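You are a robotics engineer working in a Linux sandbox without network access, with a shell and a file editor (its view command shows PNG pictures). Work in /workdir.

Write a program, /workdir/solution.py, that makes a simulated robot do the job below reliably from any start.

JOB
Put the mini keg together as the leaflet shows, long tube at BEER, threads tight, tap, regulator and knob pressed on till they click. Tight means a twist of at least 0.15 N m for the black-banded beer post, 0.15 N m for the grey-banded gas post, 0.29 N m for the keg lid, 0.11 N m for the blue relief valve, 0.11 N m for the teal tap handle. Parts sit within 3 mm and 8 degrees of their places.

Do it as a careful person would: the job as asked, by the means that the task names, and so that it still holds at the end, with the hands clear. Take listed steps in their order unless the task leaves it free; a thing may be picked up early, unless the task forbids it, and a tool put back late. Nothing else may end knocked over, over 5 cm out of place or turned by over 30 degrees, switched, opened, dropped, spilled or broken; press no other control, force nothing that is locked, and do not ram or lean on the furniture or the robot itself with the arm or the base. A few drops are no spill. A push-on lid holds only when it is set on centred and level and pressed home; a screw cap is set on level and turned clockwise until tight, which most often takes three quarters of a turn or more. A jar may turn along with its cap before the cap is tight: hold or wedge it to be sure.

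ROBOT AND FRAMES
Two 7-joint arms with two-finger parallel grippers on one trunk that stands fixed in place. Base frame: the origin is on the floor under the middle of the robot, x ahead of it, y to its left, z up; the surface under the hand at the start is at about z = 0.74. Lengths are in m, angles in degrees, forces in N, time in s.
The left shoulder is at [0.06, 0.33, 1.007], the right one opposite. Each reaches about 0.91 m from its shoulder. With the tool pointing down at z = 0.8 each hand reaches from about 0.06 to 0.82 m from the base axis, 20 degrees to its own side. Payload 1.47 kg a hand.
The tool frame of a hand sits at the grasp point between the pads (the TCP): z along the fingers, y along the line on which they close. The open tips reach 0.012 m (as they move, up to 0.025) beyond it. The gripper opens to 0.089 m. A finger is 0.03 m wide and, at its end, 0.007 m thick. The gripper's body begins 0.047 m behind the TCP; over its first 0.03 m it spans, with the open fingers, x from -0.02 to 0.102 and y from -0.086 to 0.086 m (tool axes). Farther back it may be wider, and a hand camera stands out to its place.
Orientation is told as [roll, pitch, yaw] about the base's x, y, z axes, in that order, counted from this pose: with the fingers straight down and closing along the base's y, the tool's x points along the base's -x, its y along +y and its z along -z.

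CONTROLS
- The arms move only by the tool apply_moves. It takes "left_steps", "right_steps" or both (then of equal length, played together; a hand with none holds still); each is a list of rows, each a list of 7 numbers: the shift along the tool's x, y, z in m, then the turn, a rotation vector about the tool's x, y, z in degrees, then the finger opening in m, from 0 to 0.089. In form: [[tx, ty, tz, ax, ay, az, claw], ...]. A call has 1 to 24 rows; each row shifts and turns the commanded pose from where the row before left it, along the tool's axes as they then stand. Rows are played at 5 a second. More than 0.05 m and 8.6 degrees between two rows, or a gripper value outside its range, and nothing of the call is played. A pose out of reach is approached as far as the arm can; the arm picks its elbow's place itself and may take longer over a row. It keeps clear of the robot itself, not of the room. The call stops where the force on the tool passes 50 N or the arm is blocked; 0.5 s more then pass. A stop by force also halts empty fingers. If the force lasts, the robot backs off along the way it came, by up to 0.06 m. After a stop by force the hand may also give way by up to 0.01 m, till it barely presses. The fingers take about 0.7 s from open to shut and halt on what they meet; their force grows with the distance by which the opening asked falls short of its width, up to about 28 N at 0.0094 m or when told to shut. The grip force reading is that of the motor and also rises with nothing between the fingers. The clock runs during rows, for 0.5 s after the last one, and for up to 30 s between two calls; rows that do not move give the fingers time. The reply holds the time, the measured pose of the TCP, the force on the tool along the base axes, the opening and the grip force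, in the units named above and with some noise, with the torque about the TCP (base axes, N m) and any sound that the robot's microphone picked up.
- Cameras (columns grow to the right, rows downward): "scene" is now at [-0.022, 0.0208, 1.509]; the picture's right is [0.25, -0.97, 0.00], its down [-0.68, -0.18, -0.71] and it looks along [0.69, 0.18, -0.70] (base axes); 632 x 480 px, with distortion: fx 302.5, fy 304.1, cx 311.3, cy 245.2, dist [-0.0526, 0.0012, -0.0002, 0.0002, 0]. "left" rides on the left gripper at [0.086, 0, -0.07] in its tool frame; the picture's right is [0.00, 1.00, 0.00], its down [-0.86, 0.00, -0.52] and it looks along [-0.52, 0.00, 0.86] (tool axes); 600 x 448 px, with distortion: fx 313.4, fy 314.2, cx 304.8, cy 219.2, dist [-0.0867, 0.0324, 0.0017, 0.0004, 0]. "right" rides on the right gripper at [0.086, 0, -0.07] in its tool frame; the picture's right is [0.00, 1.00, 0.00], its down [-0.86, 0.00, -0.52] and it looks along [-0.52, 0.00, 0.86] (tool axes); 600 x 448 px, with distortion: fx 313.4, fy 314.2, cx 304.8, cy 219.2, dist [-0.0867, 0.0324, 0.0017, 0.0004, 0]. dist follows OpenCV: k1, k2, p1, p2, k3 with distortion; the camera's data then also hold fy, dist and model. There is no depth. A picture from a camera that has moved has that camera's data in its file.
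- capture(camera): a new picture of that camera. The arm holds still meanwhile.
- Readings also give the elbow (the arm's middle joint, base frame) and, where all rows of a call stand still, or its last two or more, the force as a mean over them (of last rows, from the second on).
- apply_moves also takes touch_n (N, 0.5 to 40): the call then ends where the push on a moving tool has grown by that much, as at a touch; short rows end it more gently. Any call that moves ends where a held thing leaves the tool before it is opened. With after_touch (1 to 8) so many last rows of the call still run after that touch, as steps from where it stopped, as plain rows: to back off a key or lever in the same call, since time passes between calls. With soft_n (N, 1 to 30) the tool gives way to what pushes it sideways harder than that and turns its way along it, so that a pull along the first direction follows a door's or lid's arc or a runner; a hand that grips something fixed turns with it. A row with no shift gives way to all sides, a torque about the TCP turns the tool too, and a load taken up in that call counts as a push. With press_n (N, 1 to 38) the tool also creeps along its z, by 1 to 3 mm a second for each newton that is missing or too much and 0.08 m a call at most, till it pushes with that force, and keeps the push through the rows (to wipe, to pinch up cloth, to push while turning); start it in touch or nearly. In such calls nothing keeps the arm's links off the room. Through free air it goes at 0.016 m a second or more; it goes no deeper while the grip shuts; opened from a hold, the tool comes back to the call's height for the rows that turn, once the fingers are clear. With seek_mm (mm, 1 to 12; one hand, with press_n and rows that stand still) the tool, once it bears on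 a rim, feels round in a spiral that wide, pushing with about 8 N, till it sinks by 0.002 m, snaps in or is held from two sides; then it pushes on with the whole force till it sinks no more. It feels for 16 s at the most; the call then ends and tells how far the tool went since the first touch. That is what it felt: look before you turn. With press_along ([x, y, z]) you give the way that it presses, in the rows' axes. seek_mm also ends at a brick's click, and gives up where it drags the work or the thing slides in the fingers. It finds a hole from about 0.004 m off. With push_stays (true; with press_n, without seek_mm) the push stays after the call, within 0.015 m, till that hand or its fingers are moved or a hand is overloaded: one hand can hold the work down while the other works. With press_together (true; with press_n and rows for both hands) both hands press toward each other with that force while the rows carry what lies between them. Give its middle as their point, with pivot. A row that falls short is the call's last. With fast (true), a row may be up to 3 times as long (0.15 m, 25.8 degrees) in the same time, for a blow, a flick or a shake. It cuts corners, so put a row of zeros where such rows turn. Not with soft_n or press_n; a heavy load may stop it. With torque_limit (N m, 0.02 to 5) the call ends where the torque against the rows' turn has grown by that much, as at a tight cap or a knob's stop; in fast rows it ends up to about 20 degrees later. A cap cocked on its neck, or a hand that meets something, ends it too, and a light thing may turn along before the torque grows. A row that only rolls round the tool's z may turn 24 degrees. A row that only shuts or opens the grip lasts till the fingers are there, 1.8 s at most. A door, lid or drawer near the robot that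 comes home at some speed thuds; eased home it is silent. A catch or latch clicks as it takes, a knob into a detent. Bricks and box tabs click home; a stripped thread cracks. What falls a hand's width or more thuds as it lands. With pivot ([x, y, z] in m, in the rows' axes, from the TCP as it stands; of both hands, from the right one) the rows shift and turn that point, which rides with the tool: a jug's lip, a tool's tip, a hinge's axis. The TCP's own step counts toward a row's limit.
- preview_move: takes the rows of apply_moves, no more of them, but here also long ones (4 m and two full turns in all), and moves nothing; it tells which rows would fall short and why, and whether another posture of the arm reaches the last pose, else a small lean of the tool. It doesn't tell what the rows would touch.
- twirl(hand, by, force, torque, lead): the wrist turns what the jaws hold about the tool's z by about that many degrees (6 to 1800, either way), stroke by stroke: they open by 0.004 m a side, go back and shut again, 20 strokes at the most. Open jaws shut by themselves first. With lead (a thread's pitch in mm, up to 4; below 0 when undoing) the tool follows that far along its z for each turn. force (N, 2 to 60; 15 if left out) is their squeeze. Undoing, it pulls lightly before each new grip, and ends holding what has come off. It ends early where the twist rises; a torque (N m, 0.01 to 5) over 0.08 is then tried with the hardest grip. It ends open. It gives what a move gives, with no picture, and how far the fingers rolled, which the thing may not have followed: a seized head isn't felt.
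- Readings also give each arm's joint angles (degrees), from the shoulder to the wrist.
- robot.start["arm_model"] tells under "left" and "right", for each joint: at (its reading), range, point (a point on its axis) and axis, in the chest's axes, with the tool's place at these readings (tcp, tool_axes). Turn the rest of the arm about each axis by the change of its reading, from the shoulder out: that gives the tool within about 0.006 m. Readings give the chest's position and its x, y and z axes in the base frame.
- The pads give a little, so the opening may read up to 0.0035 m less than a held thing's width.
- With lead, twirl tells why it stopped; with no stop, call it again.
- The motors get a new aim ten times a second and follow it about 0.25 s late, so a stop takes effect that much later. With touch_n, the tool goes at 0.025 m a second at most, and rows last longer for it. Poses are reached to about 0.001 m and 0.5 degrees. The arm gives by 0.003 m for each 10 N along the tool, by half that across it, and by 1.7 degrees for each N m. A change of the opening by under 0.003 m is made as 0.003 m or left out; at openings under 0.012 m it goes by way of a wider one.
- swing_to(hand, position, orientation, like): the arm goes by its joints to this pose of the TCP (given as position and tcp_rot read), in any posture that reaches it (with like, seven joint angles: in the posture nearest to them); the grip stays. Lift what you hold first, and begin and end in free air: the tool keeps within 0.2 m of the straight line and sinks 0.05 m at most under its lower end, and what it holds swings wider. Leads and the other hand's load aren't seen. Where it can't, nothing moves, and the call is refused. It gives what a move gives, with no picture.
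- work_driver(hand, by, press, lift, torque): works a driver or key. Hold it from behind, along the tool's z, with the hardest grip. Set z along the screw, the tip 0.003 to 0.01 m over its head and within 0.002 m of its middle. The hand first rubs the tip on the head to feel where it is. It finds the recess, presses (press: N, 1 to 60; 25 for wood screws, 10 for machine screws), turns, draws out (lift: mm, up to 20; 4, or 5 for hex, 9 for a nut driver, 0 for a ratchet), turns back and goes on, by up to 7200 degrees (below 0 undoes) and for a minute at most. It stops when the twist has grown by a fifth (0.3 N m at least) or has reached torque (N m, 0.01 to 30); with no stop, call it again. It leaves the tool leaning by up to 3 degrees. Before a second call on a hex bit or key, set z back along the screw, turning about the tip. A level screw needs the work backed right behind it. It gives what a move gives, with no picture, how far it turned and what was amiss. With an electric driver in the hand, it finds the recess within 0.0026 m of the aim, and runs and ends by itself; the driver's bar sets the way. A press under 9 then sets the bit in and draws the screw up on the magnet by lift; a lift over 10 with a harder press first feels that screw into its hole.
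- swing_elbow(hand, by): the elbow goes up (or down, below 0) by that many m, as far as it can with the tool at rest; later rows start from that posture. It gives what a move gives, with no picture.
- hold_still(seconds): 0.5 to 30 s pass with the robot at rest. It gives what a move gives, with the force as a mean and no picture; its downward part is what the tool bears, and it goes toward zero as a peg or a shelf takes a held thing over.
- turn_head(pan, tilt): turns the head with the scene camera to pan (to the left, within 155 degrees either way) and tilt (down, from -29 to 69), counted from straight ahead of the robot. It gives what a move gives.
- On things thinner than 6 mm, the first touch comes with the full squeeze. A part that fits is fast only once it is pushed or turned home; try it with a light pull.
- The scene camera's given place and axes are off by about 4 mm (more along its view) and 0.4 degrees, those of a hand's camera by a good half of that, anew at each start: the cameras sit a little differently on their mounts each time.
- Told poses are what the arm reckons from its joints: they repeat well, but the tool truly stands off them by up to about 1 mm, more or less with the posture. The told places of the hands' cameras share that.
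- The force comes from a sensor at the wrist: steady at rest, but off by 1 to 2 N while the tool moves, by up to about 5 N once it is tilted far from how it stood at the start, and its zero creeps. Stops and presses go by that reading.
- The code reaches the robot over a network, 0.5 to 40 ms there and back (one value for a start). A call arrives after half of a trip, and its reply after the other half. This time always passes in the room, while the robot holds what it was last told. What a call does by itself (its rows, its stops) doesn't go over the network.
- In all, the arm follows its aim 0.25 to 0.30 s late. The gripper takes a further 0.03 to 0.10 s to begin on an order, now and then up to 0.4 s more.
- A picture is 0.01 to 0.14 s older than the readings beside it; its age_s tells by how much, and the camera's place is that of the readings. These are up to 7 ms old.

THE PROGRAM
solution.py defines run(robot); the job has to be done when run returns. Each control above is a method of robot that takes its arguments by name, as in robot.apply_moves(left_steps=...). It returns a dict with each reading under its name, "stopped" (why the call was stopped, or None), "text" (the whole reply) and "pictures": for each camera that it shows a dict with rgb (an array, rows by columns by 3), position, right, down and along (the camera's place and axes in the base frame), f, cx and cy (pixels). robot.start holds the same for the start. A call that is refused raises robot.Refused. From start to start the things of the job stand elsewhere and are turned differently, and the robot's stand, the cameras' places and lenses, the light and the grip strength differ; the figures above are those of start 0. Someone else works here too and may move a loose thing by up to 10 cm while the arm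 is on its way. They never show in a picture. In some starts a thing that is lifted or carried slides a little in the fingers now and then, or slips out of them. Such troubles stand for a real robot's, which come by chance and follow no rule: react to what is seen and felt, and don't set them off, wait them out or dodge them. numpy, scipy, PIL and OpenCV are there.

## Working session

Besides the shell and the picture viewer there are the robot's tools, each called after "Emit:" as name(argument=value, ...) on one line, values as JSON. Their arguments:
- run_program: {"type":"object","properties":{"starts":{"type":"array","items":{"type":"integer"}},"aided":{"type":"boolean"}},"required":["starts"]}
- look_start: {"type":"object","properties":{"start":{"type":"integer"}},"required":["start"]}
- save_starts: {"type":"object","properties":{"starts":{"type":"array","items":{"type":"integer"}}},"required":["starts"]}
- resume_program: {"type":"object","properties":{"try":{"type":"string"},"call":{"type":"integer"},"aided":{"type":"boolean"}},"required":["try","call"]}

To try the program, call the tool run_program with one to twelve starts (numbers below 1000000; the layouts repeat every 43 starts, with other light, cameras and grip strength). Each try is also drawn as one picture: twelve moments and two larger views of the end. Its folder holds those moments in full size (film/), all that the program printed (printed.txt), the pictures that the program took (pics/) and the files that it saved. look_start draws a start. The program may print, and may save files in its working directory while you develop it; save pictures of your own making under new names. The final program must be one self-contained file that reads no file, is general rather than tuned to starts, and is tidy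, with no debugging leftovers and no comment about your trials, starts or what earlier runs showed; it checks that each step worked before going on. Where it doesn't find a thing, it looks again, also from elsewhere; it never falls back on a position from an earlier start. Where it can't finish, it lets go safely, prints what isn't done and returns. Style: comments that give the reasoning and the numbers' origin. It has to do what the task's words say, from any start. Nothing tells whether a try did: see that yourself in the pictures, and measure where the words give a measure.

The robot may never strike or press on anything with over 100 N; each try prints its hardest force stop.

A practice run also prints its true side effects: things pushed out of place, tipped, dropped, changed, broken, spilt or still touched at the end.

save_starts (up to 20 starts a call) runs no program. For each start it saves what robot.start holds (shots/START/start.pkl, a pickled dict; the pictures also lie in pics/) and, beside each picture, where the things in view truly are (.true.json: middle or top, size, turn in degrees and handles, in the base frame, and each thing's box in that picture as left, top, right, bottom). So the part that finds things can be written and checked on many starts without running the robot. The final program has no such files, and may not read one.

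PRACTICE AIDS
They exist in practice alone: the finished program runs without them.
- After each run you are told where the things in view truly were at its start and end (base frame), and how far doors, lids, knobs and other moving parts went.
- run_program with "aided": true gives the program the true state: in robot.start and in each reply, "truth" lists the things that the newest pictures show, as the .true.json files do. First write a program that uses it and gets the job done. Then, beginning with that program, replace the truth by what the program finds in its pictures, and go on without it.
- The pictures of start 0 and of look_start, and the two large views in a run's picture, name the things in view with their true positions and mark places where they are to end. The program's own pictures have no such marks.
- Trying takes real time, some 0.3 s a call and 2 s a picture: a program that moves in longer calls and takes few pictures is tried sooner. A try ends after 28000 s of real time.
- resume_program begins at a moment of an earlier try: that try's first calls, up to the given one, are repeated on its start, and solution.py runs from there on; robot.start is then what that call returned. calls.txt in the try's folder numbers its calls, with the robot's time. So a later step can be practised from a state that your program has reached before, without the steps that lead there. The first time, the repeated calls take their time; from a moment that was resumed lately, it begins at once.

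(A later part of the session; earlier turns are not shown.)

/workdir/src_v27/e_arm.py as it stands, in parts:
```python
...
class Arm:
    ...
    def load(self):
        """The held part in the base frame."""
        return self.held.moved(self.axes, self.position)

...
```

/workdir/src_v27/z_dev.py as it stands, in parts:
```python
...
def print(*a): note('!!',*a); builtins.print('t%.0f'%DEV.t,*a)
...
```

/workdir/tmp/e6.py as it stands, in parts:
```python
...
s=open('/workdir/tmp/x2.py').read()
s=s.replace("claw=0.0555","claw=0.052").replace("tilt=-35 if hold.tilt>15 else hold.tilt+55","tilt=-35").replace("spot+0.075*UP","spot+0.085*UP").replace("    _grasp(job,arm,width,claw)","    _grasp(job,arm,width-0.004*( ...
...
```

```bash
cd /workdir; sed -n 1,290p src/g_job.py
```

```text
# ---------------------------------------------------------------------------------------------- the work

# Where the camera looks, ahead of the keg and to the arm's side of it: first, and if a part is missing then.
SWEEPS = [((0.15, 0.13), (0.13, 0.34), (-0.01, 0.34), (-0.04, 0.1)), ((0.22, 0.02), (0.2, 0.25), (0.03, 0.46), (-0.13, 0.2))]
# Offsets at which the long tube's tip tries its port, which takes it from about 1 mm off.
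PECKS = np.vstack([np.zeros(3), 1.4 * MM * level(np.arange(0, 360, 60.0)), 2.7 * MM * level(np.arange(0, 360, 30.0))])


class Job:
    def __init__(self, robot):
        self.robot = robot
        self.arms = [Arm(robot, "right"), Arm(robot, "left")]
        self.room = Room(self.arms)
        self.keg = self.room.keg
        self.steps = list(STEPS)  # those still to do
        self.move = None  # the latest one in which a part was taken
        self.offered = False  # whether the part that is due has been lowered onto its place

    def run(self):
        self.first_look()
        while self.steps:
            self.do(self.steps[0])
            self.keg.add(self.steps.pop(0))
        for arm in self.arms:
            self.park(arm)

    def do(self, step):
        """Works at a step until it has felt right and the part is seen on its place."""
        seated, self.offered = None, False
        for arm in self.arms:
            arm.clicked = False
        for _ in range(10):
            try:
                firm = self.finish(step, seated) if seated else self.mount(step)
            except Mishap as mishap:
                print(f"{step.kind}: {mishap}")
                self.let_go()
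                firm = False
            again, seated = seated is not None, self.inspect(step)
            if firm and seated and (seated.foot[2] < step.home + 0.004 or again and step.fixing):
                return
            if not seated or again and not firm:
                self.survey()
                if step.kind not in self.missing() and not (firm and self.doubtful(step)):
                    seated = None
                elif firm:  # it is nowhere else, so it is where it was felt
                    return
        raise Mishap("too many tries")

    def doubtful(self, step):
        return all(piece.score < 0.25 for piece in self.room.loose if piece.kind == step.kind)

    # ------------------------------------------------------------------ getting about

    def fly(self, arm, goal):
        """Goes up, across at the lowest height that leaves 25 mm to everything, and down. Where
        the wrist would not follow on the straight way, the hand crosses nearly upright."""
        arm.raise_elbow()
        arm.untwist()
        start, goal = arm.pose, goal.copy()
        goal[3] = arm.azimuth(goal) + wrap(goal[3] - arm.azimuth(goal))
        load, most = [arm.held.points()] if arm.held else [], -1
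        for height in max(start[2], goal[2]) + np.arange(0, 0.45, 0.015):
            corners = [shifted(pose, (height - pose[2]) * UP) for pose in (start, goal)]
            if not arm.supple(arm.within_reach(through(corners, 0.02, 4))).all():
                corners[1:1] = [np.append(pose[:4], np.clip(pose[4], -8, 8)) for pose in corners]
            points = arm.points(arm.within_reach(through(corners, 0.02, 8)), max(arm.gap, arm.claw), load)
            room = min(self.room.clearance(points).min(), points[..., 2].min() - TABLE)
            if room > most:
                most, best = room, corners
            if room > 0.025 or height > 1.25:
                break
        path = arm.within_reach(through([start, *best, goal], *((0.04, 8.0) if arm.held else (0.07, 18.0))))
        if arm.play(path, fast=not arm.held, free=True):
            arm.misses = np.vstack([arm.misses, goal])
            raise Mishap("the arm was stopped on its way")
        if np.linalg.norm(arm.position - path[-1, :3]) > 0.005 or abs(arm.pose - path[-1])[3:].max() > 3:
            arm.call("swing_elbow", hand=arm.side, by=0.3)
            arm.line(path[-1], settle=2, free=True)
            if np.linalg.norm(arm.position - path[-1, :3]) > 0.005:
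                arm.misses = np.vstack([arm.misses, goal])
                raise Mishap("the arm fell short")

    def park(self, arm):
        if not arm.parked:
            self.fly(arm, arm.home)
            arm.parked = True

    def travel(self, arm, goal):
        for other in self.arms:
            if other is not arm:
                self.park(other)
        self.fly(arm, goal)

    def rise(self, arm, height):
        """Goes straight up, as far as the arm reaches."""
        goal = shifted(arm.pose, height * UP)
        while arm.stretch(goal) > REACH + 0.005 and goal[2] > arm.position[2] + 0.01:
            goal[2] -= 0.005
        arm.line(goal, stride=0.02, free=True)

    def let_go(self):
        """Puts a carried part back where it came from, and opens and lifts the hands."""
        for arm in self.arms:
            if arm.held:
                try:
                    self.put_down(self.move._replace(goal=self.move.piece, place=self.move.pick))
                except Mishap:
                    arm.held = None
            if not arm.parked:
                arm.stay(1, claw=max(arm.claw, arm.gap + 0.012))
                self.rise(arm, 0.04)

    # ------------------------------------------------------------------ looking round

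    def find_keg(self):
        """Spots the keg and the leaflet with the head, well enough to steer clear of them."""
        for arm in self.arms:
            arm.claw = 0.0
            self.park(arm)
        self.robot.turn_head(pan=0, tilt=50)
        scene = View(self.robot.capture(camera="scene")["pictures"]["scene"])
        if self.keg.spot(scene) < 0.3:
            raise Mishap("the keg was not seen")
        return scene

    def first_look(self):
        """Each hand looks at the keg from three sides, which also tells how its camera sits, and over its half of the table."""
        self.room.leaflet.fit([self.find_keg()], self.keg.place + [0.22, 0, 0], 0.08, 14)
        seen_at, views = self.keg.place.copy(), []
        for arm in self.arms:
            target, close = self.keg.site(MIDDLE, DECK + 0.012), []
            for turn, tilt, height in ((-100, 0, 0.2), (100, 0, 0.2), (0, 20, 0.17)):
                self.travel(arm, arm.viewpoint(target, arm.azimuth(target) + turn, tilt, height))
                close.append(arm.look())
            self.keg.place, _ = self.keg.fit(close, 0.018, 9)
            wide = self.sweep(arm, SWEEPS[0])
            arm.mount = self.keg.calibrate(close, finger_tip(wide))
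            arm.cast = self.keg.cast(close)
            for view in close + wide:
                view.remount(arm.mount)
                view.cast = arm.cast
            views += close + wide
        # The head sees the leaflet off by as much as the keg.
        self.room.leaflet.fit(views, self.room.leaflet.place + (self.keg.place - seen_at) * [1, 1, 0], 0.008, 2)
        self.room.fence()
        self.take_stock(views)

    def sweep(self, arm, targets):
        """Pictures of the arm's half of the table."""
        views, arm.claw = [], 0.0
        for ahead, aside in targets:
            self.travel(arm, arm.viewpoint(self.keg.site(MIDDLE, TABLE) + [ahead, aside * arm.sign, 0], 0.0, 22.0, 0.38))
            views.append(arm.look())
        return views

    def missing(self):
        wanted = [step.kind for step in self.steps]
        for piece in self.room.loose:
            wanted.remove(piece.kind)
        return wanted

    def survey(self):
        """Looks over the table anew, and from other places too if the part that is due is not seen."""
        views = []
        for targets in SWEEPS:
            for arm in sorted(self.arms, key=lambda arm: arm.parked):
                views += self.sweep(arm, targets)
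            self.take_stock(views)
            if self.steps[0].kind not in self.missing():
                break

    def take_stock(self, views):
        """Finds the parts that are still loose, upright or fallen over."""
        wanted = [step.kind for step in self.steps]
        spots, found = self.room.table(), []
        taken = occupied(views, self.keg, spots)
        for kind in dict.fromkeys(wanted):
            found += sightings(views, self.keg, kind, spots + (IN_STAND.get(kind, TABLE) - TABLE) * UP, 0)
            for lean in FALLEN[kind]:
                found += sightings(views, self.keg, kind, taken, lean)
        self.found = found = [(score * self.room.likely(piece), piece) for score, piece in found]
        self.room.loose = []
        for score, piece in share_out(found, wanted):
            piece.score = score
            self.room.loose += [piece] * int(score > 0.14)
        if "gas post" in wanted:
            posts = sorted(((pallor(views, self.keg, piece), piece) for piece in self.room.loose if piece.shape is POST), key=lambda pair: pair[0])
            for (pale, piece), kind in zip(posts, ("beer post", "gas post")):
                piece.kind = "gas post" if len(posts) == 1 and pale > 0.2 else kind
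        self.room.note_stand()

    def view_keg(self, arm, changed=None):
        """Looks down on the keg and finds its place anew; with the head first if it is not where it was."""
        for _ in range(2):
            height = 0.2 + (arm.held.shape.height if arm.held else 0)
            arm.claw = 0.0
            self.travel(arm, arm.viewpoint(self.keg.site(MIDDLE, DECK + 0.03), 0.0, 20.0, height))
            view = arm.look()
            if arm.held:
                view.hide(arm.load.points())
            if self.keg.follow(view, changed):
                return view
            self.find_keg()
        raise Mishap("the keg was not found again")

    def inspect(self, step):
        """The part as it is seen on its place on the keg, or None."""
        view = self.view_keg(min(self.arms, key=lambda arm: arm.parked), step.site)
        if not self.offered:
            return None
        return gasket_on(view, self.keg, step) if step.kind == "gasket" else part_on(view, self.keg, step)

    # ------------------------------------------------------------------ taking and putting down

    def fetch(self, step):
        """Picks the part up, by way of the table if no one grip serves both ends."""
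        for _ in range(8):
            pieces = [piece for piece in self.room.loose if piece.kind == step.kind]
            if not pieces:
                raise Mishap("it was not found")
            move = self.room.plan(pieces[0], step) or self.make_room(pieces[0])
            if move and self.approach(move.arm, move.hold, move.pick, move.piece):
                self.take(move)
                if move.goal.foot[2] > TABLE + 0.031:
                    return move
                self.put_down(move)
        raise Mishap("it could not be fetched")

    def make_room(self, piece):
        """Slides the keg away from a part that no hand gets at, or else gives the move that takes a neighbour away."""
        slide = self.room.room_for(piece)
        if not slide:
            move = self.room.clearing(piece)
            if not move:
                raise Mishap("no hand gets at it")
            return move
        shift, arm, hold, pose = slide
        arm.claw = hold.opening
        self.travel(arm, shifted(pose, hold.rise * UP))
        self.descend(arm, hold, pose)
        self.grasp(arm, hold.width)
        # The hand takes some 10 N of the keg's weight. It lags behind its aim under that load, which is made up for.
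        start, goal = arm.position, arm.position + shift
        arm.line(shifted(arm.pose, 0.006 * UP), 0.002)
        for _ in range(2):
            arm.line(shifted(arm.pose, at_height(goal - arm.position, 0)), 0.004, settle=1)
            if arm.position[2] > start[2] + 0.006:  # it tips
                break
        self.keg.place = self.keg.place + at_height(arm.position - start, 0)
        arm.line(np.append(at_height(arm.position, start[2]), arm.pose[3:]), 0.002, settle=1)
        self.release(arm, hold)
        self.view_keg(arm)
        return None

    def approach(self, arm, hold, pose, piece):
        """Looks at the part from just over it and lowers the open fingers round it.
        Tells False instead if it stands elsewhere than planned for."""
        arm.claw = hold.opening
        self.travel(arm, shifted(pose, hold.rise * UP))
        view = arm.look()
        found = self.confirm(view, piece)
        if piece.kind == "gas post" and piece in self.room.loose and self.mistaken(view, found):
            for other in self.room.loose:
                if other.shape is POST:
                    other.kind = "beer post" if other is piece else "gas post"
            return False
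        turned, moved = wrap(found.heading - piece.heading) * (piece.lying or piece.nose is not None), apart(found.middle, piece.middle)
        before, piece.foot, piece.axis, piece.nose = piece.axis, found.foot, found.axis, found.nose
        if moved > 0.005 or abs(turned) > 10 or found.axis @ before < 0.9:
            return False
        heading = arm.pose[3] + turned
        self.descend(arm, hold, hold.poses(piece.foot, np.array([heading]), hold.tilt - pose[4])[0])
        return True

    def confirm(self, view, piece):
        """The part as a close picture shows it. From afar a stubby one looks much the same upright and fallen."""
        score, found = refit([view], self.keg, piece, 0.008, 12)
        if piece.kind in ("valve", "knob", "lid") and apart(piece.foot, self.keg.place) > 0.1:
            for lean in (0, *FALLEN[piece.kind]):
                for other, otherwise in sightings([view], self.keg, piece.kind, piece.place[:3] + square_grid(0.004, 0.004), lean):
                    if other > 1.15 * score:
                        score, found = other, otherwise
        if score < 0.12:
            raise Mishap("it is no longer where it was")
        return found

    def mistaken(self, view, post):
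```

```bash
cd /workdir; sed -n 290,520p src/g_job.py; cat src/z_dev.py
```

```text
    def mistaken(self, view, post):
        """Whether a close picture shows the band from the side, and black."""
        return abs(unit(view.position - post.middle) @ post.axis) < 0.9 and pallor([view], self.keg, post) < 0.25

    def descend(self, arm, hold, pose):
        pose[3] = arm.pose[3] + wrap(pose[3] - arm.pose[3])
        above = shifted(pose, (hold.rise - 0.01) * UP)
        if arm.play(between(arm.pose, above, 0.005, 5) + between(above, pose, 0.005, 5) + [pose], touch_n=5, free=True):
            if arm.position[2] > pose[2] + 0.002:
                raise Mishap("the fingers met something on the way down")

    def grasp(self, arm, width, claw=0.0):
        arm.stay(1, claw=claw)
        if abs(arm.gap - width) > 0.005:
            raise Mishap(f"the fingers shut to {arm.gap / MM:.0f} mm")

    def take(self, move):
        arm, hold, self.move, self.offered = move.arm, move.hold, move, False
        self.grasp(arm, hold.width)
        # The pads have drawn it to their middle; along them it is where it was seen.
        taken = move.piece.moved(arm.axes.T, -arm.axes.T @ arm.position)
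        taken.foot[1], taken.axis = hold.piece.foot[1], unit(taken.axis * [1, 0, 1])
        arm.held = hold.piece = taken
        self.room.loose.remove(move.piece)
        self.rise(arm, 0.035)

    def put_down(self, move):
        arm = move.arm
        self.fly(arm, shifted(move.place, 0.03 * UP))
        arm.lower(0.034, 2.5)
        load = arm.load
        self.room.loose.insert(0, Piece.at(load.kind, np.array([*load.middle[:2], move.goal.place[2], load.heading]),
                                           np.copysign(move.goal.lean, load.lean)))
        self.release(arm, move.hold)

    def release(self, arm, hold):
        arm.held = None
        arm.stay(1, claw=hold.opening - 0.004)
        self.rise(arm, hold.rise)

    # ------------------------------------------------------------------ onto the keg

    def unhook(self, gasket):
        """Takes a gasket that hangs on the neck by its high side, which levels it."""
        hold = Hold("gasket", 0, (GRIPS["gasket"][0], 1))
        poses = hold.poses(gasket.foot, np.array([bearing(-gasket.axis) - 90]))
        arm = max(self.arms, key=lambda arm: (arm.supple(poses)[0] and arm.stretch(poses)[0] < REACH, not arm.parked))
        arm.claw = hold.opening + 0.004
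        self.travel(arm, shifted(poses[0], hold.rise * UP))
        self.descend(arm, hold, poses[0])
        self.room.loose.append(Piece("gasket", gasket.foot))
        move = Move(0, arm, hold, self.room.loose[-1], poses[0], None, poses[0])
        self.take(move)
        return move

    def mount(self, step, move=None):
        """Fetches the part unless it is in hand, sets it on and makes it fast. Tells whether that felt right."""
        move = move or self.fetch(step)
        arm, hold = move.arm, move.hold
        self.seat(arm, hold, step, move.place[3])
        if step.fixing == "screw":
            return self.screw(step, arm.load.foot, arm, hold)
        if step.fixing == "snap":
            arm.press(26)
        self.release(arm, hold)
        return step.fixing != "snap" or arm.clicked

    def finish(self, step, piece):
        """Makes a part fast that is already on its place: turns it on, or presses it down with the
        finger tips, which also feel whether its top is where it belongs."""
        if step.fixing == "screw":
            return self.screw(step, piece.foot)
        if step.kind == "gasket":
            return piece.foot[2] < step.entry or self.mount(step, self.unhook(piece))
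        cost, arm, hold, pose = self.room.handling(piece, (0, piece.shape.height / MM + 3))
        if np.isinf(cost):
            raise Mishap("there is no room to press on it")
        arm.claw = 0.0
        self.travel(arm, shifted(pose, 0.02 * UP))
        arm.lower(0.027 + piece.foot[2] - step.home, 3)
        arm.press(28 if step.fixing else 6)
        home = abs(arm.position[2] - pose[2] + 0.003 + piece.foot[2] - step.home) < 0.002
        self.rise(arm, 0.03)
        return home and (not step.fixing or any(arm.clicked for arm in self.arms))

    def hover(self, arm, hold, step, heading):
        """Holds the part off to the side of its place as the camera sees it, so that both show."""
        pose = hold.poses(self.keg.site(step.site, step.entry), np.array([heading]))[0]
        sight = unit(hold.piece.foot - CAMERA)
        aside = axes_of(pose) @ np.cross(sight, [0, 1, 0]) * (min(self.keg.tops[step.site][0].radius, 0.023) + max(hold.piece.shape.radius, 0.014))
        if step.kind == "long tube":  # its end has to show against bare steel: behind the port, away from the labels
            aside = 0.022 * level(heading + 90)
            aside *= np.sign(aside @ (self.keg.site(MIDDLE, 0) + 0.07 * level(self.keg.place[2]) - pose[:3]))
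        self.fly(arm, shifted(pose, aside + (0.012 + max(0, -aside[2])) * UP))

    def sight(self, arm, hold, step):
        """Measures the part in the hand and its place on the keg in one picture, so that the camera's errors cancel."""
        view = arm.look()
        arm.held = hold.piece = in_hand(view, hold)
        view.hide(arm.load.points())
        place, fit = self.keg.fit([view], 0.003, 0)
        if fit > 0.25:
            self.keg.place = place
        shape, z = self.keg.tops[step.site]
        foot, fit = locate(view, shape, self.keg.site(step.site, z), 0.0014)
        return (foot + self.keg.site(step.site, z)) / 2 if fit > 0.25 else self.keg.site(step.site, z)

    def seat(self, arm, hold, step, heading):
        """Sets the part on its place, and a threaded one into its thread. After a miss it looks at the
        keg anew, and from the third try on it aims round the place."""
        for attempt, miss in enumerate([np.zeros(3)] * 2 + list(2.5 * MM * level(np.array([0, 180, 90, 270.0]) + heading))):
            if attempt in (1, 4):
                self.view_keg(arm)
            self.hover(arm, hold, step, heading)
            target = self.sight(arm, hold, step) + miss
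            if self.set_on(arm, hold, step, target, attempt > 0):
                if step.fixing != "screw" or self.catch_thread(arm, hold, step):
                    return
            arm.stay(1, claw=0.0)
            if arm.line(shifted(arm.pose, max(step.entry + 0.008 - arm.load.foot[2], 0) * UP), 0.002, touch_n=7):
                arm.held = None
                raise Mishap("it is stuck on its place")
        raise Mishap("it would not go on")

    def set_on(self, arm, hold, step, target, wary):
        """Lowers the part until it touches, and tells by the depth whether it went in."""
        heading, goal, self.offered = arm.pose[3], self.room.goal(step, hold), True
        if step.kind in NOSES:
            heading += wrap(hold.heading(goal.nose) - heading)
        rest = goal.foot[2]
        over = hold.poses(at_height(target, step.entry + 0.006), np.array([heading]))[0]
        beside = shifted(over, max(0, arm.pose[2] - over[2]) * UP)
        arm.play(between(arm.pose, beside, 0.02, 7) + between(beside, over, 0.01, 7) + [over], free=True)
        if step.kind == "long tube":
            # Too long a lever to push or feel round with. Once its tip is in, it goes down along its own axis.
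            for peck in PECKS:
                arm.play([shifted(arm.pose, (over[2] - 0.003 - arm.pose[2]) * UP)] + [shifted(over, peck - 0.003 * UP)] * 2, free=True)
                if not arm.lower(0.009, 2.5, 1.3 * MM):
                    axis = arm.load.axis
                    arm.line(shifted(arm.pose, axis * (rest - arm.load.foot[2]) / axis[2]), 0.005, touch_n=8)
                    break
        else:
            # A push slides it in over the chamfers; from farther off it has to feel for the hole.
            arm.lower(step.entry + 0.006 - rest + (0.004 if step.fixing or step.kind == "gasket" else 0.001), 7)
            if arm.load.foot[2] > rest + 0.003 or (wary and step.fixing == "screw"):
                arm.press(8, seek_mm=4)
        return arm.load.foot[2] < rest + 0.003

    # ------------------------------------------------------------------ threads

    def catch_thread(self, arm, hold, step):
        """Gives the part its first stroke, and tells whether the thread holds it."""
        foot = arm.load.foot
        _, low = self.room.swing(arm, hold, foot, arm.pose[3])
        arm.stay(1, claw=arm.gap - 0.005)
        self.stroke(arm, hold, step, foot, low)
        return arm.pull()

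    def regrip(self, step, foot, arm, hold):
        """Changes to the hand and the grip that turn the part best: upright, only the last joint has to move."""
        better, grip = self.room.turner(step.kind, foot, arm, hold)
        if grip is not hold:
            piece, (heading, _) = Piece(step.kind, foot), self.room.swing(better, grip, foot)
            if hold:
                heading -= (heading - arm.pose[3]) % 60 * ("post" in step.kind)  # onto flats of the hexagon
                self.release(arm, hold)
            if not any(self.approach(better, grip, grip.poses(piece.foot, np.array([heading]))[0], piece) for _ in range(2)):
                raise Mishap("it was not found again on the keg")
            foot[:] = piece.foot
            self.grasp(better, grip.width, grip.width - 0.005)
        return better, grip

    def screw(self, step, foot, arm=None, hold=None):
        """Turns the part clockwise stroke by stroke, fast and with a light grip until the twist rises, and then tight."""
        if arm:
            arm.held = None
        arm, hold = self.regrip(step, foot, arm, hold)
        high, low = self.room.swing(arm, hold, foot, arm.pose[3])
        turned, width = 0.0, arm.gap
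        while turned < 2400:
            if arm.pose[3] < low + 40:
                back = high - arm.pose[3]
                back -= back % 60 * ("post" in step.kind)
                if back < 30:
                    raise Mishap("there is no room to turn it")
                arm.stay(1, claw=width + 0.01)
                headings = arm.pose[3] + np.linspace(0, back, 1 + int(np.ceil(back / 20)))
                arm.play(hold.poses(foot, np.append(headings[1:], [headings[-1]] * 2)), fast=True, free=True)
            self.grasp(arm, width, width - 0.004)
            start = arm.pose[3]
            if self.stroke(arm, hold, step, foot, low) and arm.pose[3] > low + 15 and self.tighten(arm, hold, step, foot, low, width):
                self.release(arm, hold)
                return True
            turned += max(start - arm.pose[3], 30)
        raise Mishap("it does not get tight")

    def stroke(self, arm, hold, step, foot, low):
        """Turns down to that heading, following the thread. Tells whether the twist stopped it:
        0.07 N m is more than a free thread takes and less than the light grip passes on."""
        start, stride = arm.pose[3], 23.5 if abs(hold.tilt) < 2 else 12
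        headings = np.linspace(start, low, 1 + max(1, int(np.ceil((start - low) / stride))))[1:]
        feet = foot - np.outer(np.minimum((start - headings) / 360 * step.pitch, max(0, foot[2] - step.home)), UP)
        stopped = arm.play(hold.poses(feet, headings), torque_limit=0.07, fast=True)
        foot[2] -= min((start - arm.pose[3]) / 360 * step.pitch, max(0, foot[2] - step.home))
        return stopped is not None

    def tighten(self, arm, hold, step, foot, low, width):
        """Turns on with the hardest grip, a few degrees at a time and with the twist read at rest. Tells whether
        it reached 1.3 times what is asked, or, where the pads or the keg slip before that, at least 1.1 times."""
        arm.stay(1, claw=width + 0.008)
        slack, twists = arm.twist(foot), [0.0]
        self.grasp(arm, width)
        while arm.pose[3] > low and max(twists) < 1.3 * step.twist:
            if len(twists) > 7 and max(twists[-7:]) < max(twists[:-7]) + 0.01:
                return max(twists) > 1.1 * step.twist
            turned = arm.pose - [0, 0, 0, 3 if twists[-1] < 0.7 * step.twist else 1, 0]
            arm.play(hold.poses(foot, turned[3:4]))
            twists.append(arm.twist(foot) - slack)
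        return max(twists) >= 1.3 * step.twist


def run(robot):
    job = Job(robot)
    try:
        job.run()
    except Mishap as mishap:
        job.let_go()
        print(f"Not finished ({mishap}); left to do:", ", ".join(step.kind for step in job.steps))


# ============================== development only ==============================
import re, pickle, time, traceback, builtins, os
np.set_printoptions(precision=4, suppress=True, linewidth=200)
NAMES={'long dip tube':'long tube','short dip tube':'short tube','poppet':'poppet','grey-banded gas post':'gas post','black-banded beer post':'beer post','lid gasket':'gasket','keg lid':'lid','blue relief valve':'valve','black beer tap':'tap','grey gas regulator':'regulator','teal tap handle':'handle','yellow pressure knob':'knob'}
class DEV: job=None; n=0; calls=0; t=0; tag=''; truth=None; T={}; log=None; cheat=False; surveys=0; most=8
def note(*a):
    if DEV.log is None: DEV.log=open('log.txt','w')
    builtins.print(*a,file=DEV.log,flush=True)
def print(*a): note('!!',*a); builtins.print('t%.0f'%DEV.t,*a)
def truefoot(t):
    n=NAMES[t['name']]; c=np.array(t['centre']); off={'tap':0.016,'regulator':0.0045}.get(n,0)
    return at_height(c-off*level(np.array(t['yaw']-90.)),t['foot_top_z'][0])
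class Spy:
    def __init__(s,r): s.r=r; s.start=r.start; s.Refused=r.Refused; s.last=r.start
    def __getattr__(s,name):
        def f(**k):
            out=getattr(s.r,name)(**k); DEV.calls+=1
            if name=='capture':
                c=k['camera']; p=dict(out['pictures'][c]); DEV.n+=1; DEV.truth=out.get('truth'); j=DEV.job
                a=[a for a in j.arms if a.side==c]
                fr=[f.name for f in traceback.extract_stack()[:-1] if f.name not in('look','f','wrapped')][-1]
                p.update(cam=c,tag=fr+' '+(j.steps[0].kind if j.steps else ''),truth=DEV.truth,call=DEV.calls,read={kk:v for kk,v in {**s.last,**out}.items() if kk not in('pictures','truth')},
                         keg=j.keg.place.copy(),todo=len(j.steps),leaflet=j.room.leaflet.place.copy(),mount=a[0].mount.copy() if a else None,cast=a[0].cast.copy() if a else None,
                         held=a and a[0].held and (a[0].held.kind,a[0].held.foot.copy(),a[0].held.axis.copy(),a[0].held.nose),lowest=j.move and j.move.hold.lowest,
                         loose=[(q.kind,q.foot.copy(),q.axis.copy(),q.nose) for q in j.room.loose],stand=j.room.stand)
                pickle.dump(p,open('p%03d.pkl'%DEV.n,'wb')); note('#%d   pic %03d %s'%(DEV.calls,DEV.n,p['tag']))
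                return out
            s.last=out; DEV.t=out['t']; h=k.get('hand') or ('left' if 'left_steps' in k else 'right')
            extra=[l for l in out['text'].split('\n') if not l.startswith(('left','right','chest','head','t:','truth','stopped'))]
            R=Rotation.from_euler('xyz',out[h+'_tcp_rot'],degrees=True).as_matrix()*[-1,1,-1]
            fr=[f.name for f in traceback.extract_stack()[:-1] if f.name not in('call','send','play','line','stay','f','wrapped')][-1]
            note('#%d t%.1f %s %s n%d'%(DEV.calls,out['t'],h[0],fr if name=='apply_moves' else name,len(k.get(h+'_steps',[]))),','.join('%s=%s'%(kk[:6],np.round(np.array(v,float),2)) for kk,v in k.items() if 'steps' not in kk and kk not in('hand','press_along') and v is not False),
                 '%.4f %.4f %.4f'%tuple(out[h+'_position']),'h%.1f t%.1f'%(wrap(bearing(R[:,1])+90),np.degrees(np.arctan2(R[2,0],-R[2,2]))),'F%.1f,%.1f,%.1f'%tuple(out[h+'_contact_force']),'T%.2f,%.2f,%.2f'%tuple(out[h+'_wrist_torque']) if fr in('tighten','press','stroke') else '','g%.1f/%.0f'%(out[h+'_finger_gap']*1000,out[h+'_gripper_force']),
                 'q3=%.0f q7=%.0f'%(out[h+'_joint angles'][2],out[h+'_joint angles'][6]),re.sub(r' \(\w+ hand\)|stopped in |the force on the tool changed by as much as was asked|; the commanded.*','',out['stopped'] or '')[:110],*[e[:200] for e in extra])
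            return out
        return f
def true_pieces(truth):
    return [(Piece(NAMES[t['name']],truefoot(t),UP,level(t['yaw']-90.) if NAMES[t['name']] in NOSES else None),t) for t in truth or [] if t['name'] in NAMES]
def boxmid(q): return q.middle+(0 if q.nose is None else q.nose*{'tap':0.016,'regulator':0.0045}[q.kind])
def wrap_method(cls,name,after=None,before=None):
    old=getattr(cls,name)
    def wrapped(self,*a,**k):
        if before: before(self,*a)
        r=old(self,*a,**k)
        if after:
            o=after(self,r,*a)
            if o is not None: r=o
        return r
    setattr(cls,name,wrapped)
_look=Arm.look
def look(self):
    v=_look(self); v.truth=DEV.truth; return v
Arm.look=look
def after_stock(job,r,views):
    T={}
    for v in views:
        for p,t in true_pieces(v.truth): T[(p.kind,tuple(t['centre']))]=(p,t)
    want=[s.kind for s in job.steps]; good=[]
    for p,t in T.values():
        if p.kind not in want or (min(apart(p.foot,job.keg.site(s,0)) for s in(BEER,MIDDLE,GAS))<0.01 and t['tilt']<30 and p.foot[2]>0.76): continue
        if t['tilt']>8:
            m=[q for q in job.room.loose if q.kind==p.kind and not q.upright and np.linalg.norm(boxmid(q)-t['centre'])<0.007]
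            print('LYING',p.kind,t['centre'],t['tilt'],'found' if m else 'MISSED'); good+=m[:1]; continue
        m=[q for q in job.room.loose if q.kind==p.kind and q.upright and np.linalg.norm(q.middle-p.middle)<0.006 and (p.nose is None or p.nose@q.nose>0.96)]
        if not m and DEV.cheat!=2: print('MISSED',p.kind,(p.foot-job.keg.site(0,0)).round(3))
        good.append(m[0] if m else p)
    if T and DEV.cheat: job.room.loose=good; job.room.stand=[] if len(job.steps)==13 else job.room.stand; job.room.note_stand()
    note('stock',[(q.kind,q.foot.round(3).tolist(),round(q.lean)) for q in job.room.loose],'keg',job.keg.place,'leaflet',job.room.leaflet.place)
_stock=Job.take_stock
def take_stock(job,views):
    if DEV.cheat!=2: _stock(job,views)
    else: job.room.loose=[]
    after_stock(job,None,views)
Job.take_stock=take_stock
def before_survey(job):
    DEV.surveys+=1
    if DEV.surveys>DEV.most: raise RuntimeError('dev stop')
wrap_method(Job,'survey',None,before_survey)
wrap_method(Job,'catch_thread',lambda j,r,*a: note('      CAUGHT',r))
def after_tight(j,r,arm,hold,step,foot,*a): note('      TIGHT',r,step.kind,'%.3f'%arm.twist(foot),'turned %.0f'%DEV.turned)
wrap_method(Job,'tighten',after_tight)
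def before_stroke(j,arm,*a): DEV.h0=arm.pose[3]
def after_stroke(j,r,arm,*a): DEV.turned+=DEV.h0-arm.pose[3]
wrap_method(Job,'stroke',after_stroke,before_stroke)
_do=Job.do
def do(job,step):
    DEV.turned=0
    if DEV.cheat and step.site in getattr(DEV,'skip',[]) and step.kind in ('tap','regulator','handle','knob','valve'): return print('SKIP',step.kind)
    try: _do(job,step)
    except Skip:
        print('SKIP',step.kind)
        if step.kind in('gas post','beer post','lid','tap','regulator'): DEV.skip=getattr(DEV,'skip',[])+[step.site]
Job.do=do
class Skip(Exception): pass
def before_fetch(job,step):
    if DEV.cheat and not any(p.kind==step.kind for p in job.room.loose): raise Skip
wrap_method(Job,'fetch',None,before_fetch)
_confirm=Job.confirm
def confirm(job,view,piece):
    try: return _confirm(job,view,piece)
    except Mishap:
        c=[(p,t) for p,t in true_pieces(view.truth) if p.kind==piece.kind]
        near=[p for p,t in c if t['tilt']<5 and apart(p.foot,piece.foot)<0.008]
        if near: print('CONFIRM FAILED',piece.kind)
        if DEV.cheat and near: return near[0]
        raise
Job.confirm=confirm
def after_confirm(job,r,view,piece):
    c=[(p,t) for p,t in true_pieces(view.truth) if p.kind==piece.kind]
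    if c:
        p,t=min(c,key=lambda c:apart(c[0].foot,piece.foot))
        if not piece.upright: return note('      confirm lying',((boxmid(r)-t['centre'])*1000).round(1),'heading %.0f lean %.0f'%(r.heading,r.lean),t['yaw'],t['tilt'])
        note('      confirm err',((r.foot-p.foot)*1000).round(1),'nose',None if p.nose is None else wrap(bearing(r.nose)-bearing(p.nose)).round(),'moved',(apart(p.foot,piece.foot)*1000).round())
        if apart(r.foot,p.foot)>0.003 or (p.nose is not None and p.nose@r.nose<0.99):
            print('BAD CONFIRM',p.kind)
            if DEV.cheat and t['tilt']<5: return p
wrap_method(Job,'confirm',after_confirm)
def after_plan(room,m,piece,step):
    if not m: return print('no plan',piece.kind,(piece.foot-room.keg.site(0,0)).round(3))
    note('== plan',piece.kind,m.arm.side,'cost %.1f tilt %.0f width %.0f'%(m.cost,m.hold.tilt,m.hold.width*1000),'pick',m.pick,'place',m.place)
wrap_method(Room,'plan',after_plan)
def after_set(job,r,arm,hold,step,*a): note('      SET',r,'aim err',(tool_axes(arm.pose[3],0.).T@(DEV.target-arm.load.foot)*1000).round(1)[:2],'foot z %.4f'%arm.load.foot[2])
wrap_method(Job,'set_on',after_set)
def before_sight(job,arm,hold,step): DEV.f0=hold.piece.foot.copy(); DEV.k0=job.keg.place.copy()
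def after_sight(job,r,arm,hold,step):
    DEV.target=r; e=''
    for p,t in true_pieces(DEV.truth):
        if p.kind==step.kind and np.linalg.norm(np.array(t['centre'])-arm.load.middle)<0.04:
            e='true-believed %s tilt %s'%((tool_axes(arm.pose[3],0.).T@(p.middle-arm.load.middle)*[1000,1000,-1000]).round(1),t['tilt'])
    note('      sight: in hand moved',((hold.piece.foot-DEV.f0)*1000).round(1),'lean %.1f %.1f'%(hold.tilt-arm.pose[4],np.degrees(hold.piece.axis[1])),'keg moved',((job.keg.place-DEV.k0)*1000).round(1)[:2],'site',((r-job.keg.site(step.site,r[2]))*1000).round(1)[:2],e)
wrap_method(Job,'sight',after_sight,before_sight)
def after_view(job,r,*a):
    k=[t for t in DEV.truth or [] if t['name']=='mini keg']
    note('      keg',job.keg.place,*(['err',((job.keg.place-k[0]['centre'])*1000).round(1)[:2],'yaw',k[0]['yaw']] if k else []))
wrap_method(Job,'view_keg',after_view)
def after_check(job,r,step):
    e=None
    for p,t in true_pieces(DEV.truth):
        if p.kind==step.kind and apart(p.foot,job.keg.site(step.site,0))<0.03 and p.foot[2]>0.76:
            e=(p.foot-job.keg.site(step.site,step.home))*1000
            note('      TRUE',e.round(1),'tilt',t['tilt'],'yaw',t['yaw'])
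            if abs(e[2])>1.6 or t['tilt']>3: print('NOT HOME',step.kind,e.round(1),t['tilt'])
    note('      CHECK',step.kind,r and ((r.foot-job.keg.site(step.site,step.home))*1000).round(1),np.round(getattr(job.keg,'seen',0),2))
    if e is not None and not r: print('NOT SEEN',step.kind)
wrap_method(Job,'inspect',after_check)
_init=Job.__init__
def init(self,robot): _init(self,robot); DEV.job=self
Job.__init__=init
_run=run
def run(robot):
    t0=time.time(); DEV.cheat=CHEAT
    try: _run(Spy(robot))
    except Exception: note(traceback.format_exc()); builtins.print(traceback.format_exc()[-400:] if 'dev stop' not in traceback.format_exc() else 'dev stop')
    builtins.print('real %.0f cpu %.0f'%(time.time()-t0,time.process_time()))
```

```bash
cd /workdir; cat tmp/ed.py; cat tmp/dev.py; cat tmp/t49.py; cat tmp/t45.py
```

```text
def sub(f,a,b,cnt=1):
    f='/workdir/src/'+f; s=open(f).read(); assert a in s,(f,a); open(f,'w').write(s.replace(a,b,cnt))
def cut(f,a,b,new):
    """replace from the start of a up to the start of b"""
    f='/workdir/src/'+f; s=open(f).read(); i=s.index(a); j=s.index(b,i+1) if b else len(s); open(f,'w').write(s[:i]+new+s[j:])
import pickle,glob,sys,re,time
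for _f in sorted(glob.glob('/workdir/src/[a-y]*_*.py')): exec(open(_f).read())
np.set_printoptions(precision=4,suppress=True,linewidth=200)
NAMES={'long dip tube':'long tube','short dip tube':'short tube','poppet':'poppet','grey-banded gas post':'gas post','black-banded beer post':'beer post','lid gasket':'gasket','keg lid':'lid','blue relief valve':'valve','black beer tap':'tap','grey gas regulator':'regulator','teal tap handle':'handle','yellow pressure knob':'knob'}
def load(run,pat=''):
    out=[]
    for f in sorted(glob.glob(glob.glob('/workdir/runs/%s'%run)[0]+'/p[0-9]*.pkl')):
        p=pickle.load(open(f,'rb')); p['no']=f[-7:-4]
        if re.search(pat,p['no']+' '+p['tag']): out.append(p)
    return out
def truefoot(t):
    n=NAMES[t['name']]; c=np.array(t['centre']); off={'tap':0.016,'regulator':0.0045}.get(n,0)
    return at_height(c-off*level(np.array(t['yaw']-90.)),t['foot_top_z'][0])
def crop(v,shape,foot,axis=UP,size=260,half=None,draw=True,label=''):
    axis=np.array(axis,float); mid=foot+axis*shape.height/2; c=v.project(mid); d=np.linalg.norm(mid-v.position)
    half=half or 1.25*np.hypot(shape.radius,shape.height/2)/d*v.focal[0]+4; k=size/2/half
    M=np.array([[k,0,size/2-k*c[0]],[0,k,size/2-k*c[1]]]); im=cv2.warpAffine(v.rgb,M,(size,size),flags=cv2.INTER_CUBIC)
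    im=(255*np.clip(im/max(np.percentile(im,98),60),0,1)**0.8).astype(np.uint8)
    if draw:
      for idx,fr,(P,T,*_) in v.frames(shape,foot[None],axis[None],True):
        for q in v.project(foot+P@fr[0]): cv2.circle(im,tuple(int(x) for x in np.round(16*(k*(q-c)+size/2))),8,(255,0,255),-1,cv2.LINE_AA,4)
    cv2.putText(im,label,(2,12),0,0.4,(255,255,0)); return im
def sheet(ims,cols,name='a'):
    ims=list(ims)
    while len(ims)%cols: ims.append(ims[0]*0)
    cv2.imwrite('/workdir/tmp/%s.png'%name,np.vstack([np.hstack(ims[i:i+cols]) for i in range(0,len(ims),cols)])[...,::-1])
def local(v,shape,foot,r=0.008,axis=UP):
    for rad,st,fine in ((r,0.0007,False),(0.0012,0.0003,True),(0.0003,0.0001,True)):
        F=foot+square_grid(rad,st); s,_=v.match(shape,F,axis,fine); foot=F[s.argmax()]
    return foot,s.max()
def kegtruth(ps):
    for p in ps:
        for t in p['truth'] or []:
            if t['name']=='mini keg': return np.array([*t['centre'][:2],0.9])
def calib(ps,k,shapes=None,verbose=False):
    vs=[View(p) for p in ps]; S=shapes or (PORT,NECK,PORT); mount=np.zeros(6); kp=np.array([k[0],k[1],0.])
    pts=lambda kp:[np.array([kp[0],kp[1],0.9])+s*0.068*level(np.array(90+kp[2])) for s in (-1,0,1)]
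    for it in range(2):
        obs=[]
        for v in vs:
            v.remount(mount)
            for i,(sh,f) in enumerate(zip(S,pts(kp))):
                g,s=local(v,sh,f,0.009 if it==0 else 0.002); px=v.project(g+UP*sh.height)
                if s>0.25 and 10<px[0]<590 and 10<px[1]<(270 if abs(px[0]-300)<60 else 330): obs.append((v,i,px,s))
        def res(x):
            r=[]
            for v,i,px,s in obs:
                v.remount(x[:6]); r+=list((v.project(pts(x[6:])[i]+UP*S[i].height)-px)/0.5)
            return np.r_[r,x[:3]/0.003,x[3:6]/0.005]
        o=least_squares(res,np.r_[mount,kp],x_scale=[.001]*8+[.1],loss='soft_l1'); mount,kp=o.x[:6],o.x[6:]
    r=res(o.x)[:-6]*0.5
    if verbose: print('mount',mount*1000,'keg',(kp[:2]-k[:2])*1000,'%.2f'%kp[2],'n',len(obs),'rms %.2f'%r.std(),'s',np.round([o_[3] for o_ in obs],2))
    return mount,kp,vs
def frame_of(rpy): return Rotation.from_euler('xyz', rpy, degrees=True).as_matrix() @ np.diag([-1.,1,-1])
def handview(p,m):
    r=p['read']; h=p['cam']; R=frame_of(r[h+'_tcp_rot']); v=View(p,m,(np.array(r[h+"_position"]),R))
    for b in finger_boxes(r[h+'_finger_gap']): v.hide(corners(b+np.array([[-1],[1]])*0.001)@R.T+r[h+'_position'])
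    return v
def alltruth(ps):
    T={}
    for p in ps:
        for t in p['truth']:
            if t['name'] in NAMES: T[(t['name'],tuple(t['centre']))]=t
    return list(T.values())
def keg_at(p):
    k=Keg(); k.place=p['keg'].copy()
    for st in STEPS[:len(STEPS)-p['todo']]:
        if st.kind!='gasket': k.tops[st.site]=(FLANGE,DECK) if 'tube' in st.kind else (SHAPES[st.kind],st.home)
    return k
def overlay(v,items,c,half,size=400,label='',gamma=0.7):
    k=size/2/half; M=np.array([[k,0,size/2-k*c[0]],[0,k,size/2-k*c[1]]]); im=cv2.warpAffine(v.rgb,M,(size,size),flags=cv2.INTER_CUBIC)
    im=(255*np.clip(im/max(np.percentile(im,98),60),0,1)**gamma).astype(np.uint8)
    for shape,foot,axis,*col in items:
      for idx,fr,(P,T,*_) in v.frames(shape,foot[None],np.array(axis)[None],True):
        for q in v.project(foot+P@fr[0]): cv2.circle(im,tuple(int(x) for x in np.round(16*(k*(q-c)+size/2))),8,col[0] if col else (255,0,255),-1,cv2.LINE_AA,4)
    cv2.putText(im,label,(2,12),0,0.45,(255,255,0)); return im

def recal(run,ps=None):
    """mounts as the present code would find them"""
    import os
    f='/workdir/tmp/mount_%s.pkl'%run
    if os.path.exists(f): return pickle.load(open(f,'rb'))
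    ps=ps or load(run); out={}
    for side in('right','left'):
        mine=[p for p in ps if p['cam']==side][:7]; vs=[handview(p,np.zeros(6)) for p in mine]; k=Keg(); k.place=mine[3]['keg'].copy()
        out[side]=k.calibrate(vs[:3],finger_tip(vs[3:])); out[side+'keg']=k.place
    pickle.dump(out,open(f,'wb')); return out

def cal(run,ps=None):
    """mount and cast per side, keg place"""
    import os
    f='/workdir/tmp/cal_%s.pkl'%run
    if os.path.exists(f): return pickle.load(open(f,'rb'))
    ps=ps or load(run); out={}
    for side in('right','left'):
        mine=[p for p in ps if p['cam']==side][:7]; vs=[handview(p,np.zeros(6)) for p in mine]; k=Keg(); k.place=mine[3]['keg'].copy()
        m=k.calibrate(vs[:3],finger_tip(vs[3:])); out[side]=(m,k.cast(vs[:3])); out['keg']=k.place
    pickle.dump(out,open(f,'wb')); return out
def hv(p,C):
    v=handview(p,C[p['cam']][0]); v.cast=C[p['cam']][1]; v.truth=p['truth']; return v
def runs(pat):
    import os
    return [os.path.basename(r) for r in sorted(glob.glob('/workdir/runs/'+pat)) if os.path.exists(r+'/p015.pkl')]
exec(open('/workdir/tmp/dev.py').read())
def hole(view,top):
    disc=square_grid(0.007,0.5*MM); disc=disc[apart(disc,np.zeros(3))<0.0065]
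    light=view.sample(view.light,view.project(top+disc)[None])[0]
    return np.clip((np.percentile(light,80)-light-0.7)/0.4,0,1).sum()*0.25
rows=[]
for run in sum((runs(a) for a in sys.argv[1:]),[]):
    C=cal(run); ps=load(run); k0=Keg(); k0.place=C['keg'].copy()
    k0.learn([hv(p,C) for p in ps if 'first_look' in p['tag']]); n=0
    for p in ps:
        if 'view_keg' not in p['tag'] or p['held']: continue
        v=hv(p,C); k0.follow(v,0.045,9)
        k=Keg(); k.place=k0.place
        for st in STEPS:
            on=[t for t in p['truth'] if NAMES.get(t['name'])==st.kind and apart(truefoot(t),k.site(st.site,0))<0.004 and abs(t['foot_top_z'][0]-st.home)<0.004]
            i=STEPS.index(st); cur=13-p['todo']
            prev=[s for s in STEPS[:i] if s.site==st.site]
            if (i==cur or (i>cur and (not prev or STEPS.index(prev[-1])<cur) )) and st.kind!='gasket':
                part_on(v,k,st); shape=FLANGE if 'tube' in st.kind else SHAPES[st.kind]
                top=k.site(st.site,(DECK if 'tube' in st.kind else st.home)+shape.height)
                rows.append((st.kind.split()[-1],bool(on),*k.seen,hole(v,top),run[4:]+'/'+p['no']))
            k.add(st)
for kind in dict.fromkeys(r[0] for r in rows):
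    for on in (True,False):
        R=[r for r in rows if r[0]==kind and r[1]==on]
        if R:
            a=np.array([r[2:6] for r in R]); a=np.column_stack([a,a[:,0]*a[:,1]])
            print(kind,on,len(R),'fit,col,cov,hole,prod min',a.min(0).round(2),'max',a.max(0).round(2), R[a[:,4].argmin() if on else a[:,4].argmax()][-1])
exec(open('/workdir/tmp/dev.py').read())
for run in sum((runs(a) for a in sys.argv[2:]),[]):
    C=cal(run); ps=load(run); k0=Keg(); k0.place=C['keg'].copy()
    k0.learn([hv(p,C) for p in ps if 'first_look' in p['tag']])
    last=k0.place.copy(); out=[]
    for p in ps:
        if not re.search(sys.argv[1],p['tag']): continue
        k=keg_at(p); k.lettering=k0.lettering; v=hv(p,C)
        if p['held']:
            kind,foot,axis,nose=p['held']; v.hide(Piece(kind,foot,axis,nose).moved(v.hand[1],v.hand[0]).points())
        t=[t for t in p['truth'] or [] if t['name']=='mini keg']
        tr=np.array([*t[0]['centre'][:2],t[0]['yaw']+90]) if t else last
        last=tr
        if 'sight' in p['tag']:
            k.place=tr+[0.002,-0.002,0]; ok=k.follow(v,0.006,0); a=k.place.copy(); s=k.seen
            st=STEPS[13-p['todo']]; shape,z=k.tops[st.site]
            pl,f=k.fit([v],0.003,0); foot,f2=locate(v,shape,k.site(st.site,z),0.003)
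            out.append('%s %s %.2f L%s F%s %.2f S%s %.2f'%(p['no'],st.kind[:6],s,((a-tr)*1000).round(1)[:2],((pl-tr)*1000).round(1)[:2],f,((foot-k.site(st.site,z,tr))*1000).round(1)[:2],f2))
        else:
            k.place=tr+[0.02,-0.02,12]; t0=time.time(); ok=k.follow(v,0.045,30); s=k.seen; a=k.place.copy(); dt=time.time()-t0
            k.place=tr+[0.012,0,0]; k.follow(v,0.006,4.5); w=k.seen
            out.append('%s %.2f %s wrong %.2f %.0fs'%(p['no'],s,((a-tr)*[1000,1000,1]).round(1),w,dt))
    print(run); print('\n'.join(out))
```

```bash
cd /workdir; ls shots | tr '\n' ' '; python3 - <<'E'
import json,glob
for d in sorted(glob.glob('shots/*'),key=lambda s:int(s.split('/')[1])):
    fs=glob.glob(d+'/pics/*.true.json')
    T={}
    for f in fs:
        j=json.load(open(f))
        for t in (j if isinstance(j,list) else j.get('things',[])):
            T[t['name']]=t
    k=T.get('mini keg'); r=[t for n,t in T.items() if 'rest' in n]; v=T.get('blue relief valve')
    if k and r: print(d,[round(a-b,3) for a,b in zip(r[0]['centre'],k['centre'])][:2], r[0].get('yaw'), v and [round(a-b,3) for a,b in zip(v['centre'],k['centre'])][:2], v and v['centre'][2])
print(list(T))
E
```

```text
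0 1 10 11 12 13 14 15 16 17 18 19 2 20 21 22 23 24 25 26 27 28 29 3 30 31 4 5 6 7 8 9 shots/0 [-0.03, -0.27] -90.0 [-0.152, -0.017] 0.75
shots/1 [-0.03, -0.27] -90.0 [-0.174, -0.255] 0.75
shots/2 [-0.03, -0.27] -90.0 [-0.17, 0.053] 0.75
shots/3 [-0.03, -0.27] -90.0 [-0.141, -0.256] 0.75
shots/4 [-0.03, -0.27] -90.0 [-0.13, -0.213] 0.75
shots/5 [-0.03, -0.27] -90.0 [-0.132, -0.1] 0.75
shots/6 [-0.03, -0.27] -90.0 [0.006, -0.166] 0.75
shots/7 [-0.03, -0.27] -90.0 [0.076, -0.138] 0.75
shots/8 [-0.03, -0.27] -90.0 [-0.133, 0.017] 0.75
shots/10 [-0.03, -0.27] -90.0 None None
shots/12 [-0.03, -0.27] -90.0 [0.041, -0.216] 0.75
shots/13 [-0.03, -0.27] -90.0 [0.094, -0.172] 0.75
shots/14 [-0.03, -0.27] -90.0 [-0.149, -0.086] 0.75
shots/15 [-0.03, -0.27] -90.0 [-0.146, -0.144] 0.75
shots/16 [-0.03, -0.27] -90.0 [0.173, -0.176] 0.75
shots/17 [-0.03, -0.27] -90.0 [-0.105, -0.189] 0.75
shots/18 [-0.03, -0.27] -90.0 None None
shots/20 [-0.03, -0.27] -90.0 [0.071, -0.269] 0.75
shots/21 [-0.03, -0.27] -90.0 [-0.043, -0.166] 0.75
shots/22 [-0.03, -0.27] -90.0 [-0.132, -0.347] 0.75
shots/23 [-0.03, -0.27] -90.0 [-0.092, -0.294] 0.75
shots/24 [-0.03, -0.27] -90.0 [-0.171, -0.309] 0.75
shots/25 [-0.03, -0.27] -90.0 [-0.168, -0.079] 0.75
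shots/26 [-0.03, -0.27] -90.0 [0.03, -0.301] 0.75
shots/27 [-0.03, -0.27] -90.0 [-0.06, -0.196] 0.75
shots/28 [-0.03, -0.27] -90.0 None None
shots/29 [-0.03, -0.27] -90.0 [-0.132, -0.358] 0.75
shots/30 [-0.03, -0.27] -90.0 [-0.018, -0.178] 0.75
['long dip tube', 'poppet', 'short dip tube', 'lid gasket', 'black-banded beer post', 'black beer tap', 'grey-banded gas post', 'grey gas regulator', 'keg lid', 'blue relief valve', 'teal tap handle', 'yellow pressure knob', 'blue hose plug', 'blue gas hose']
```

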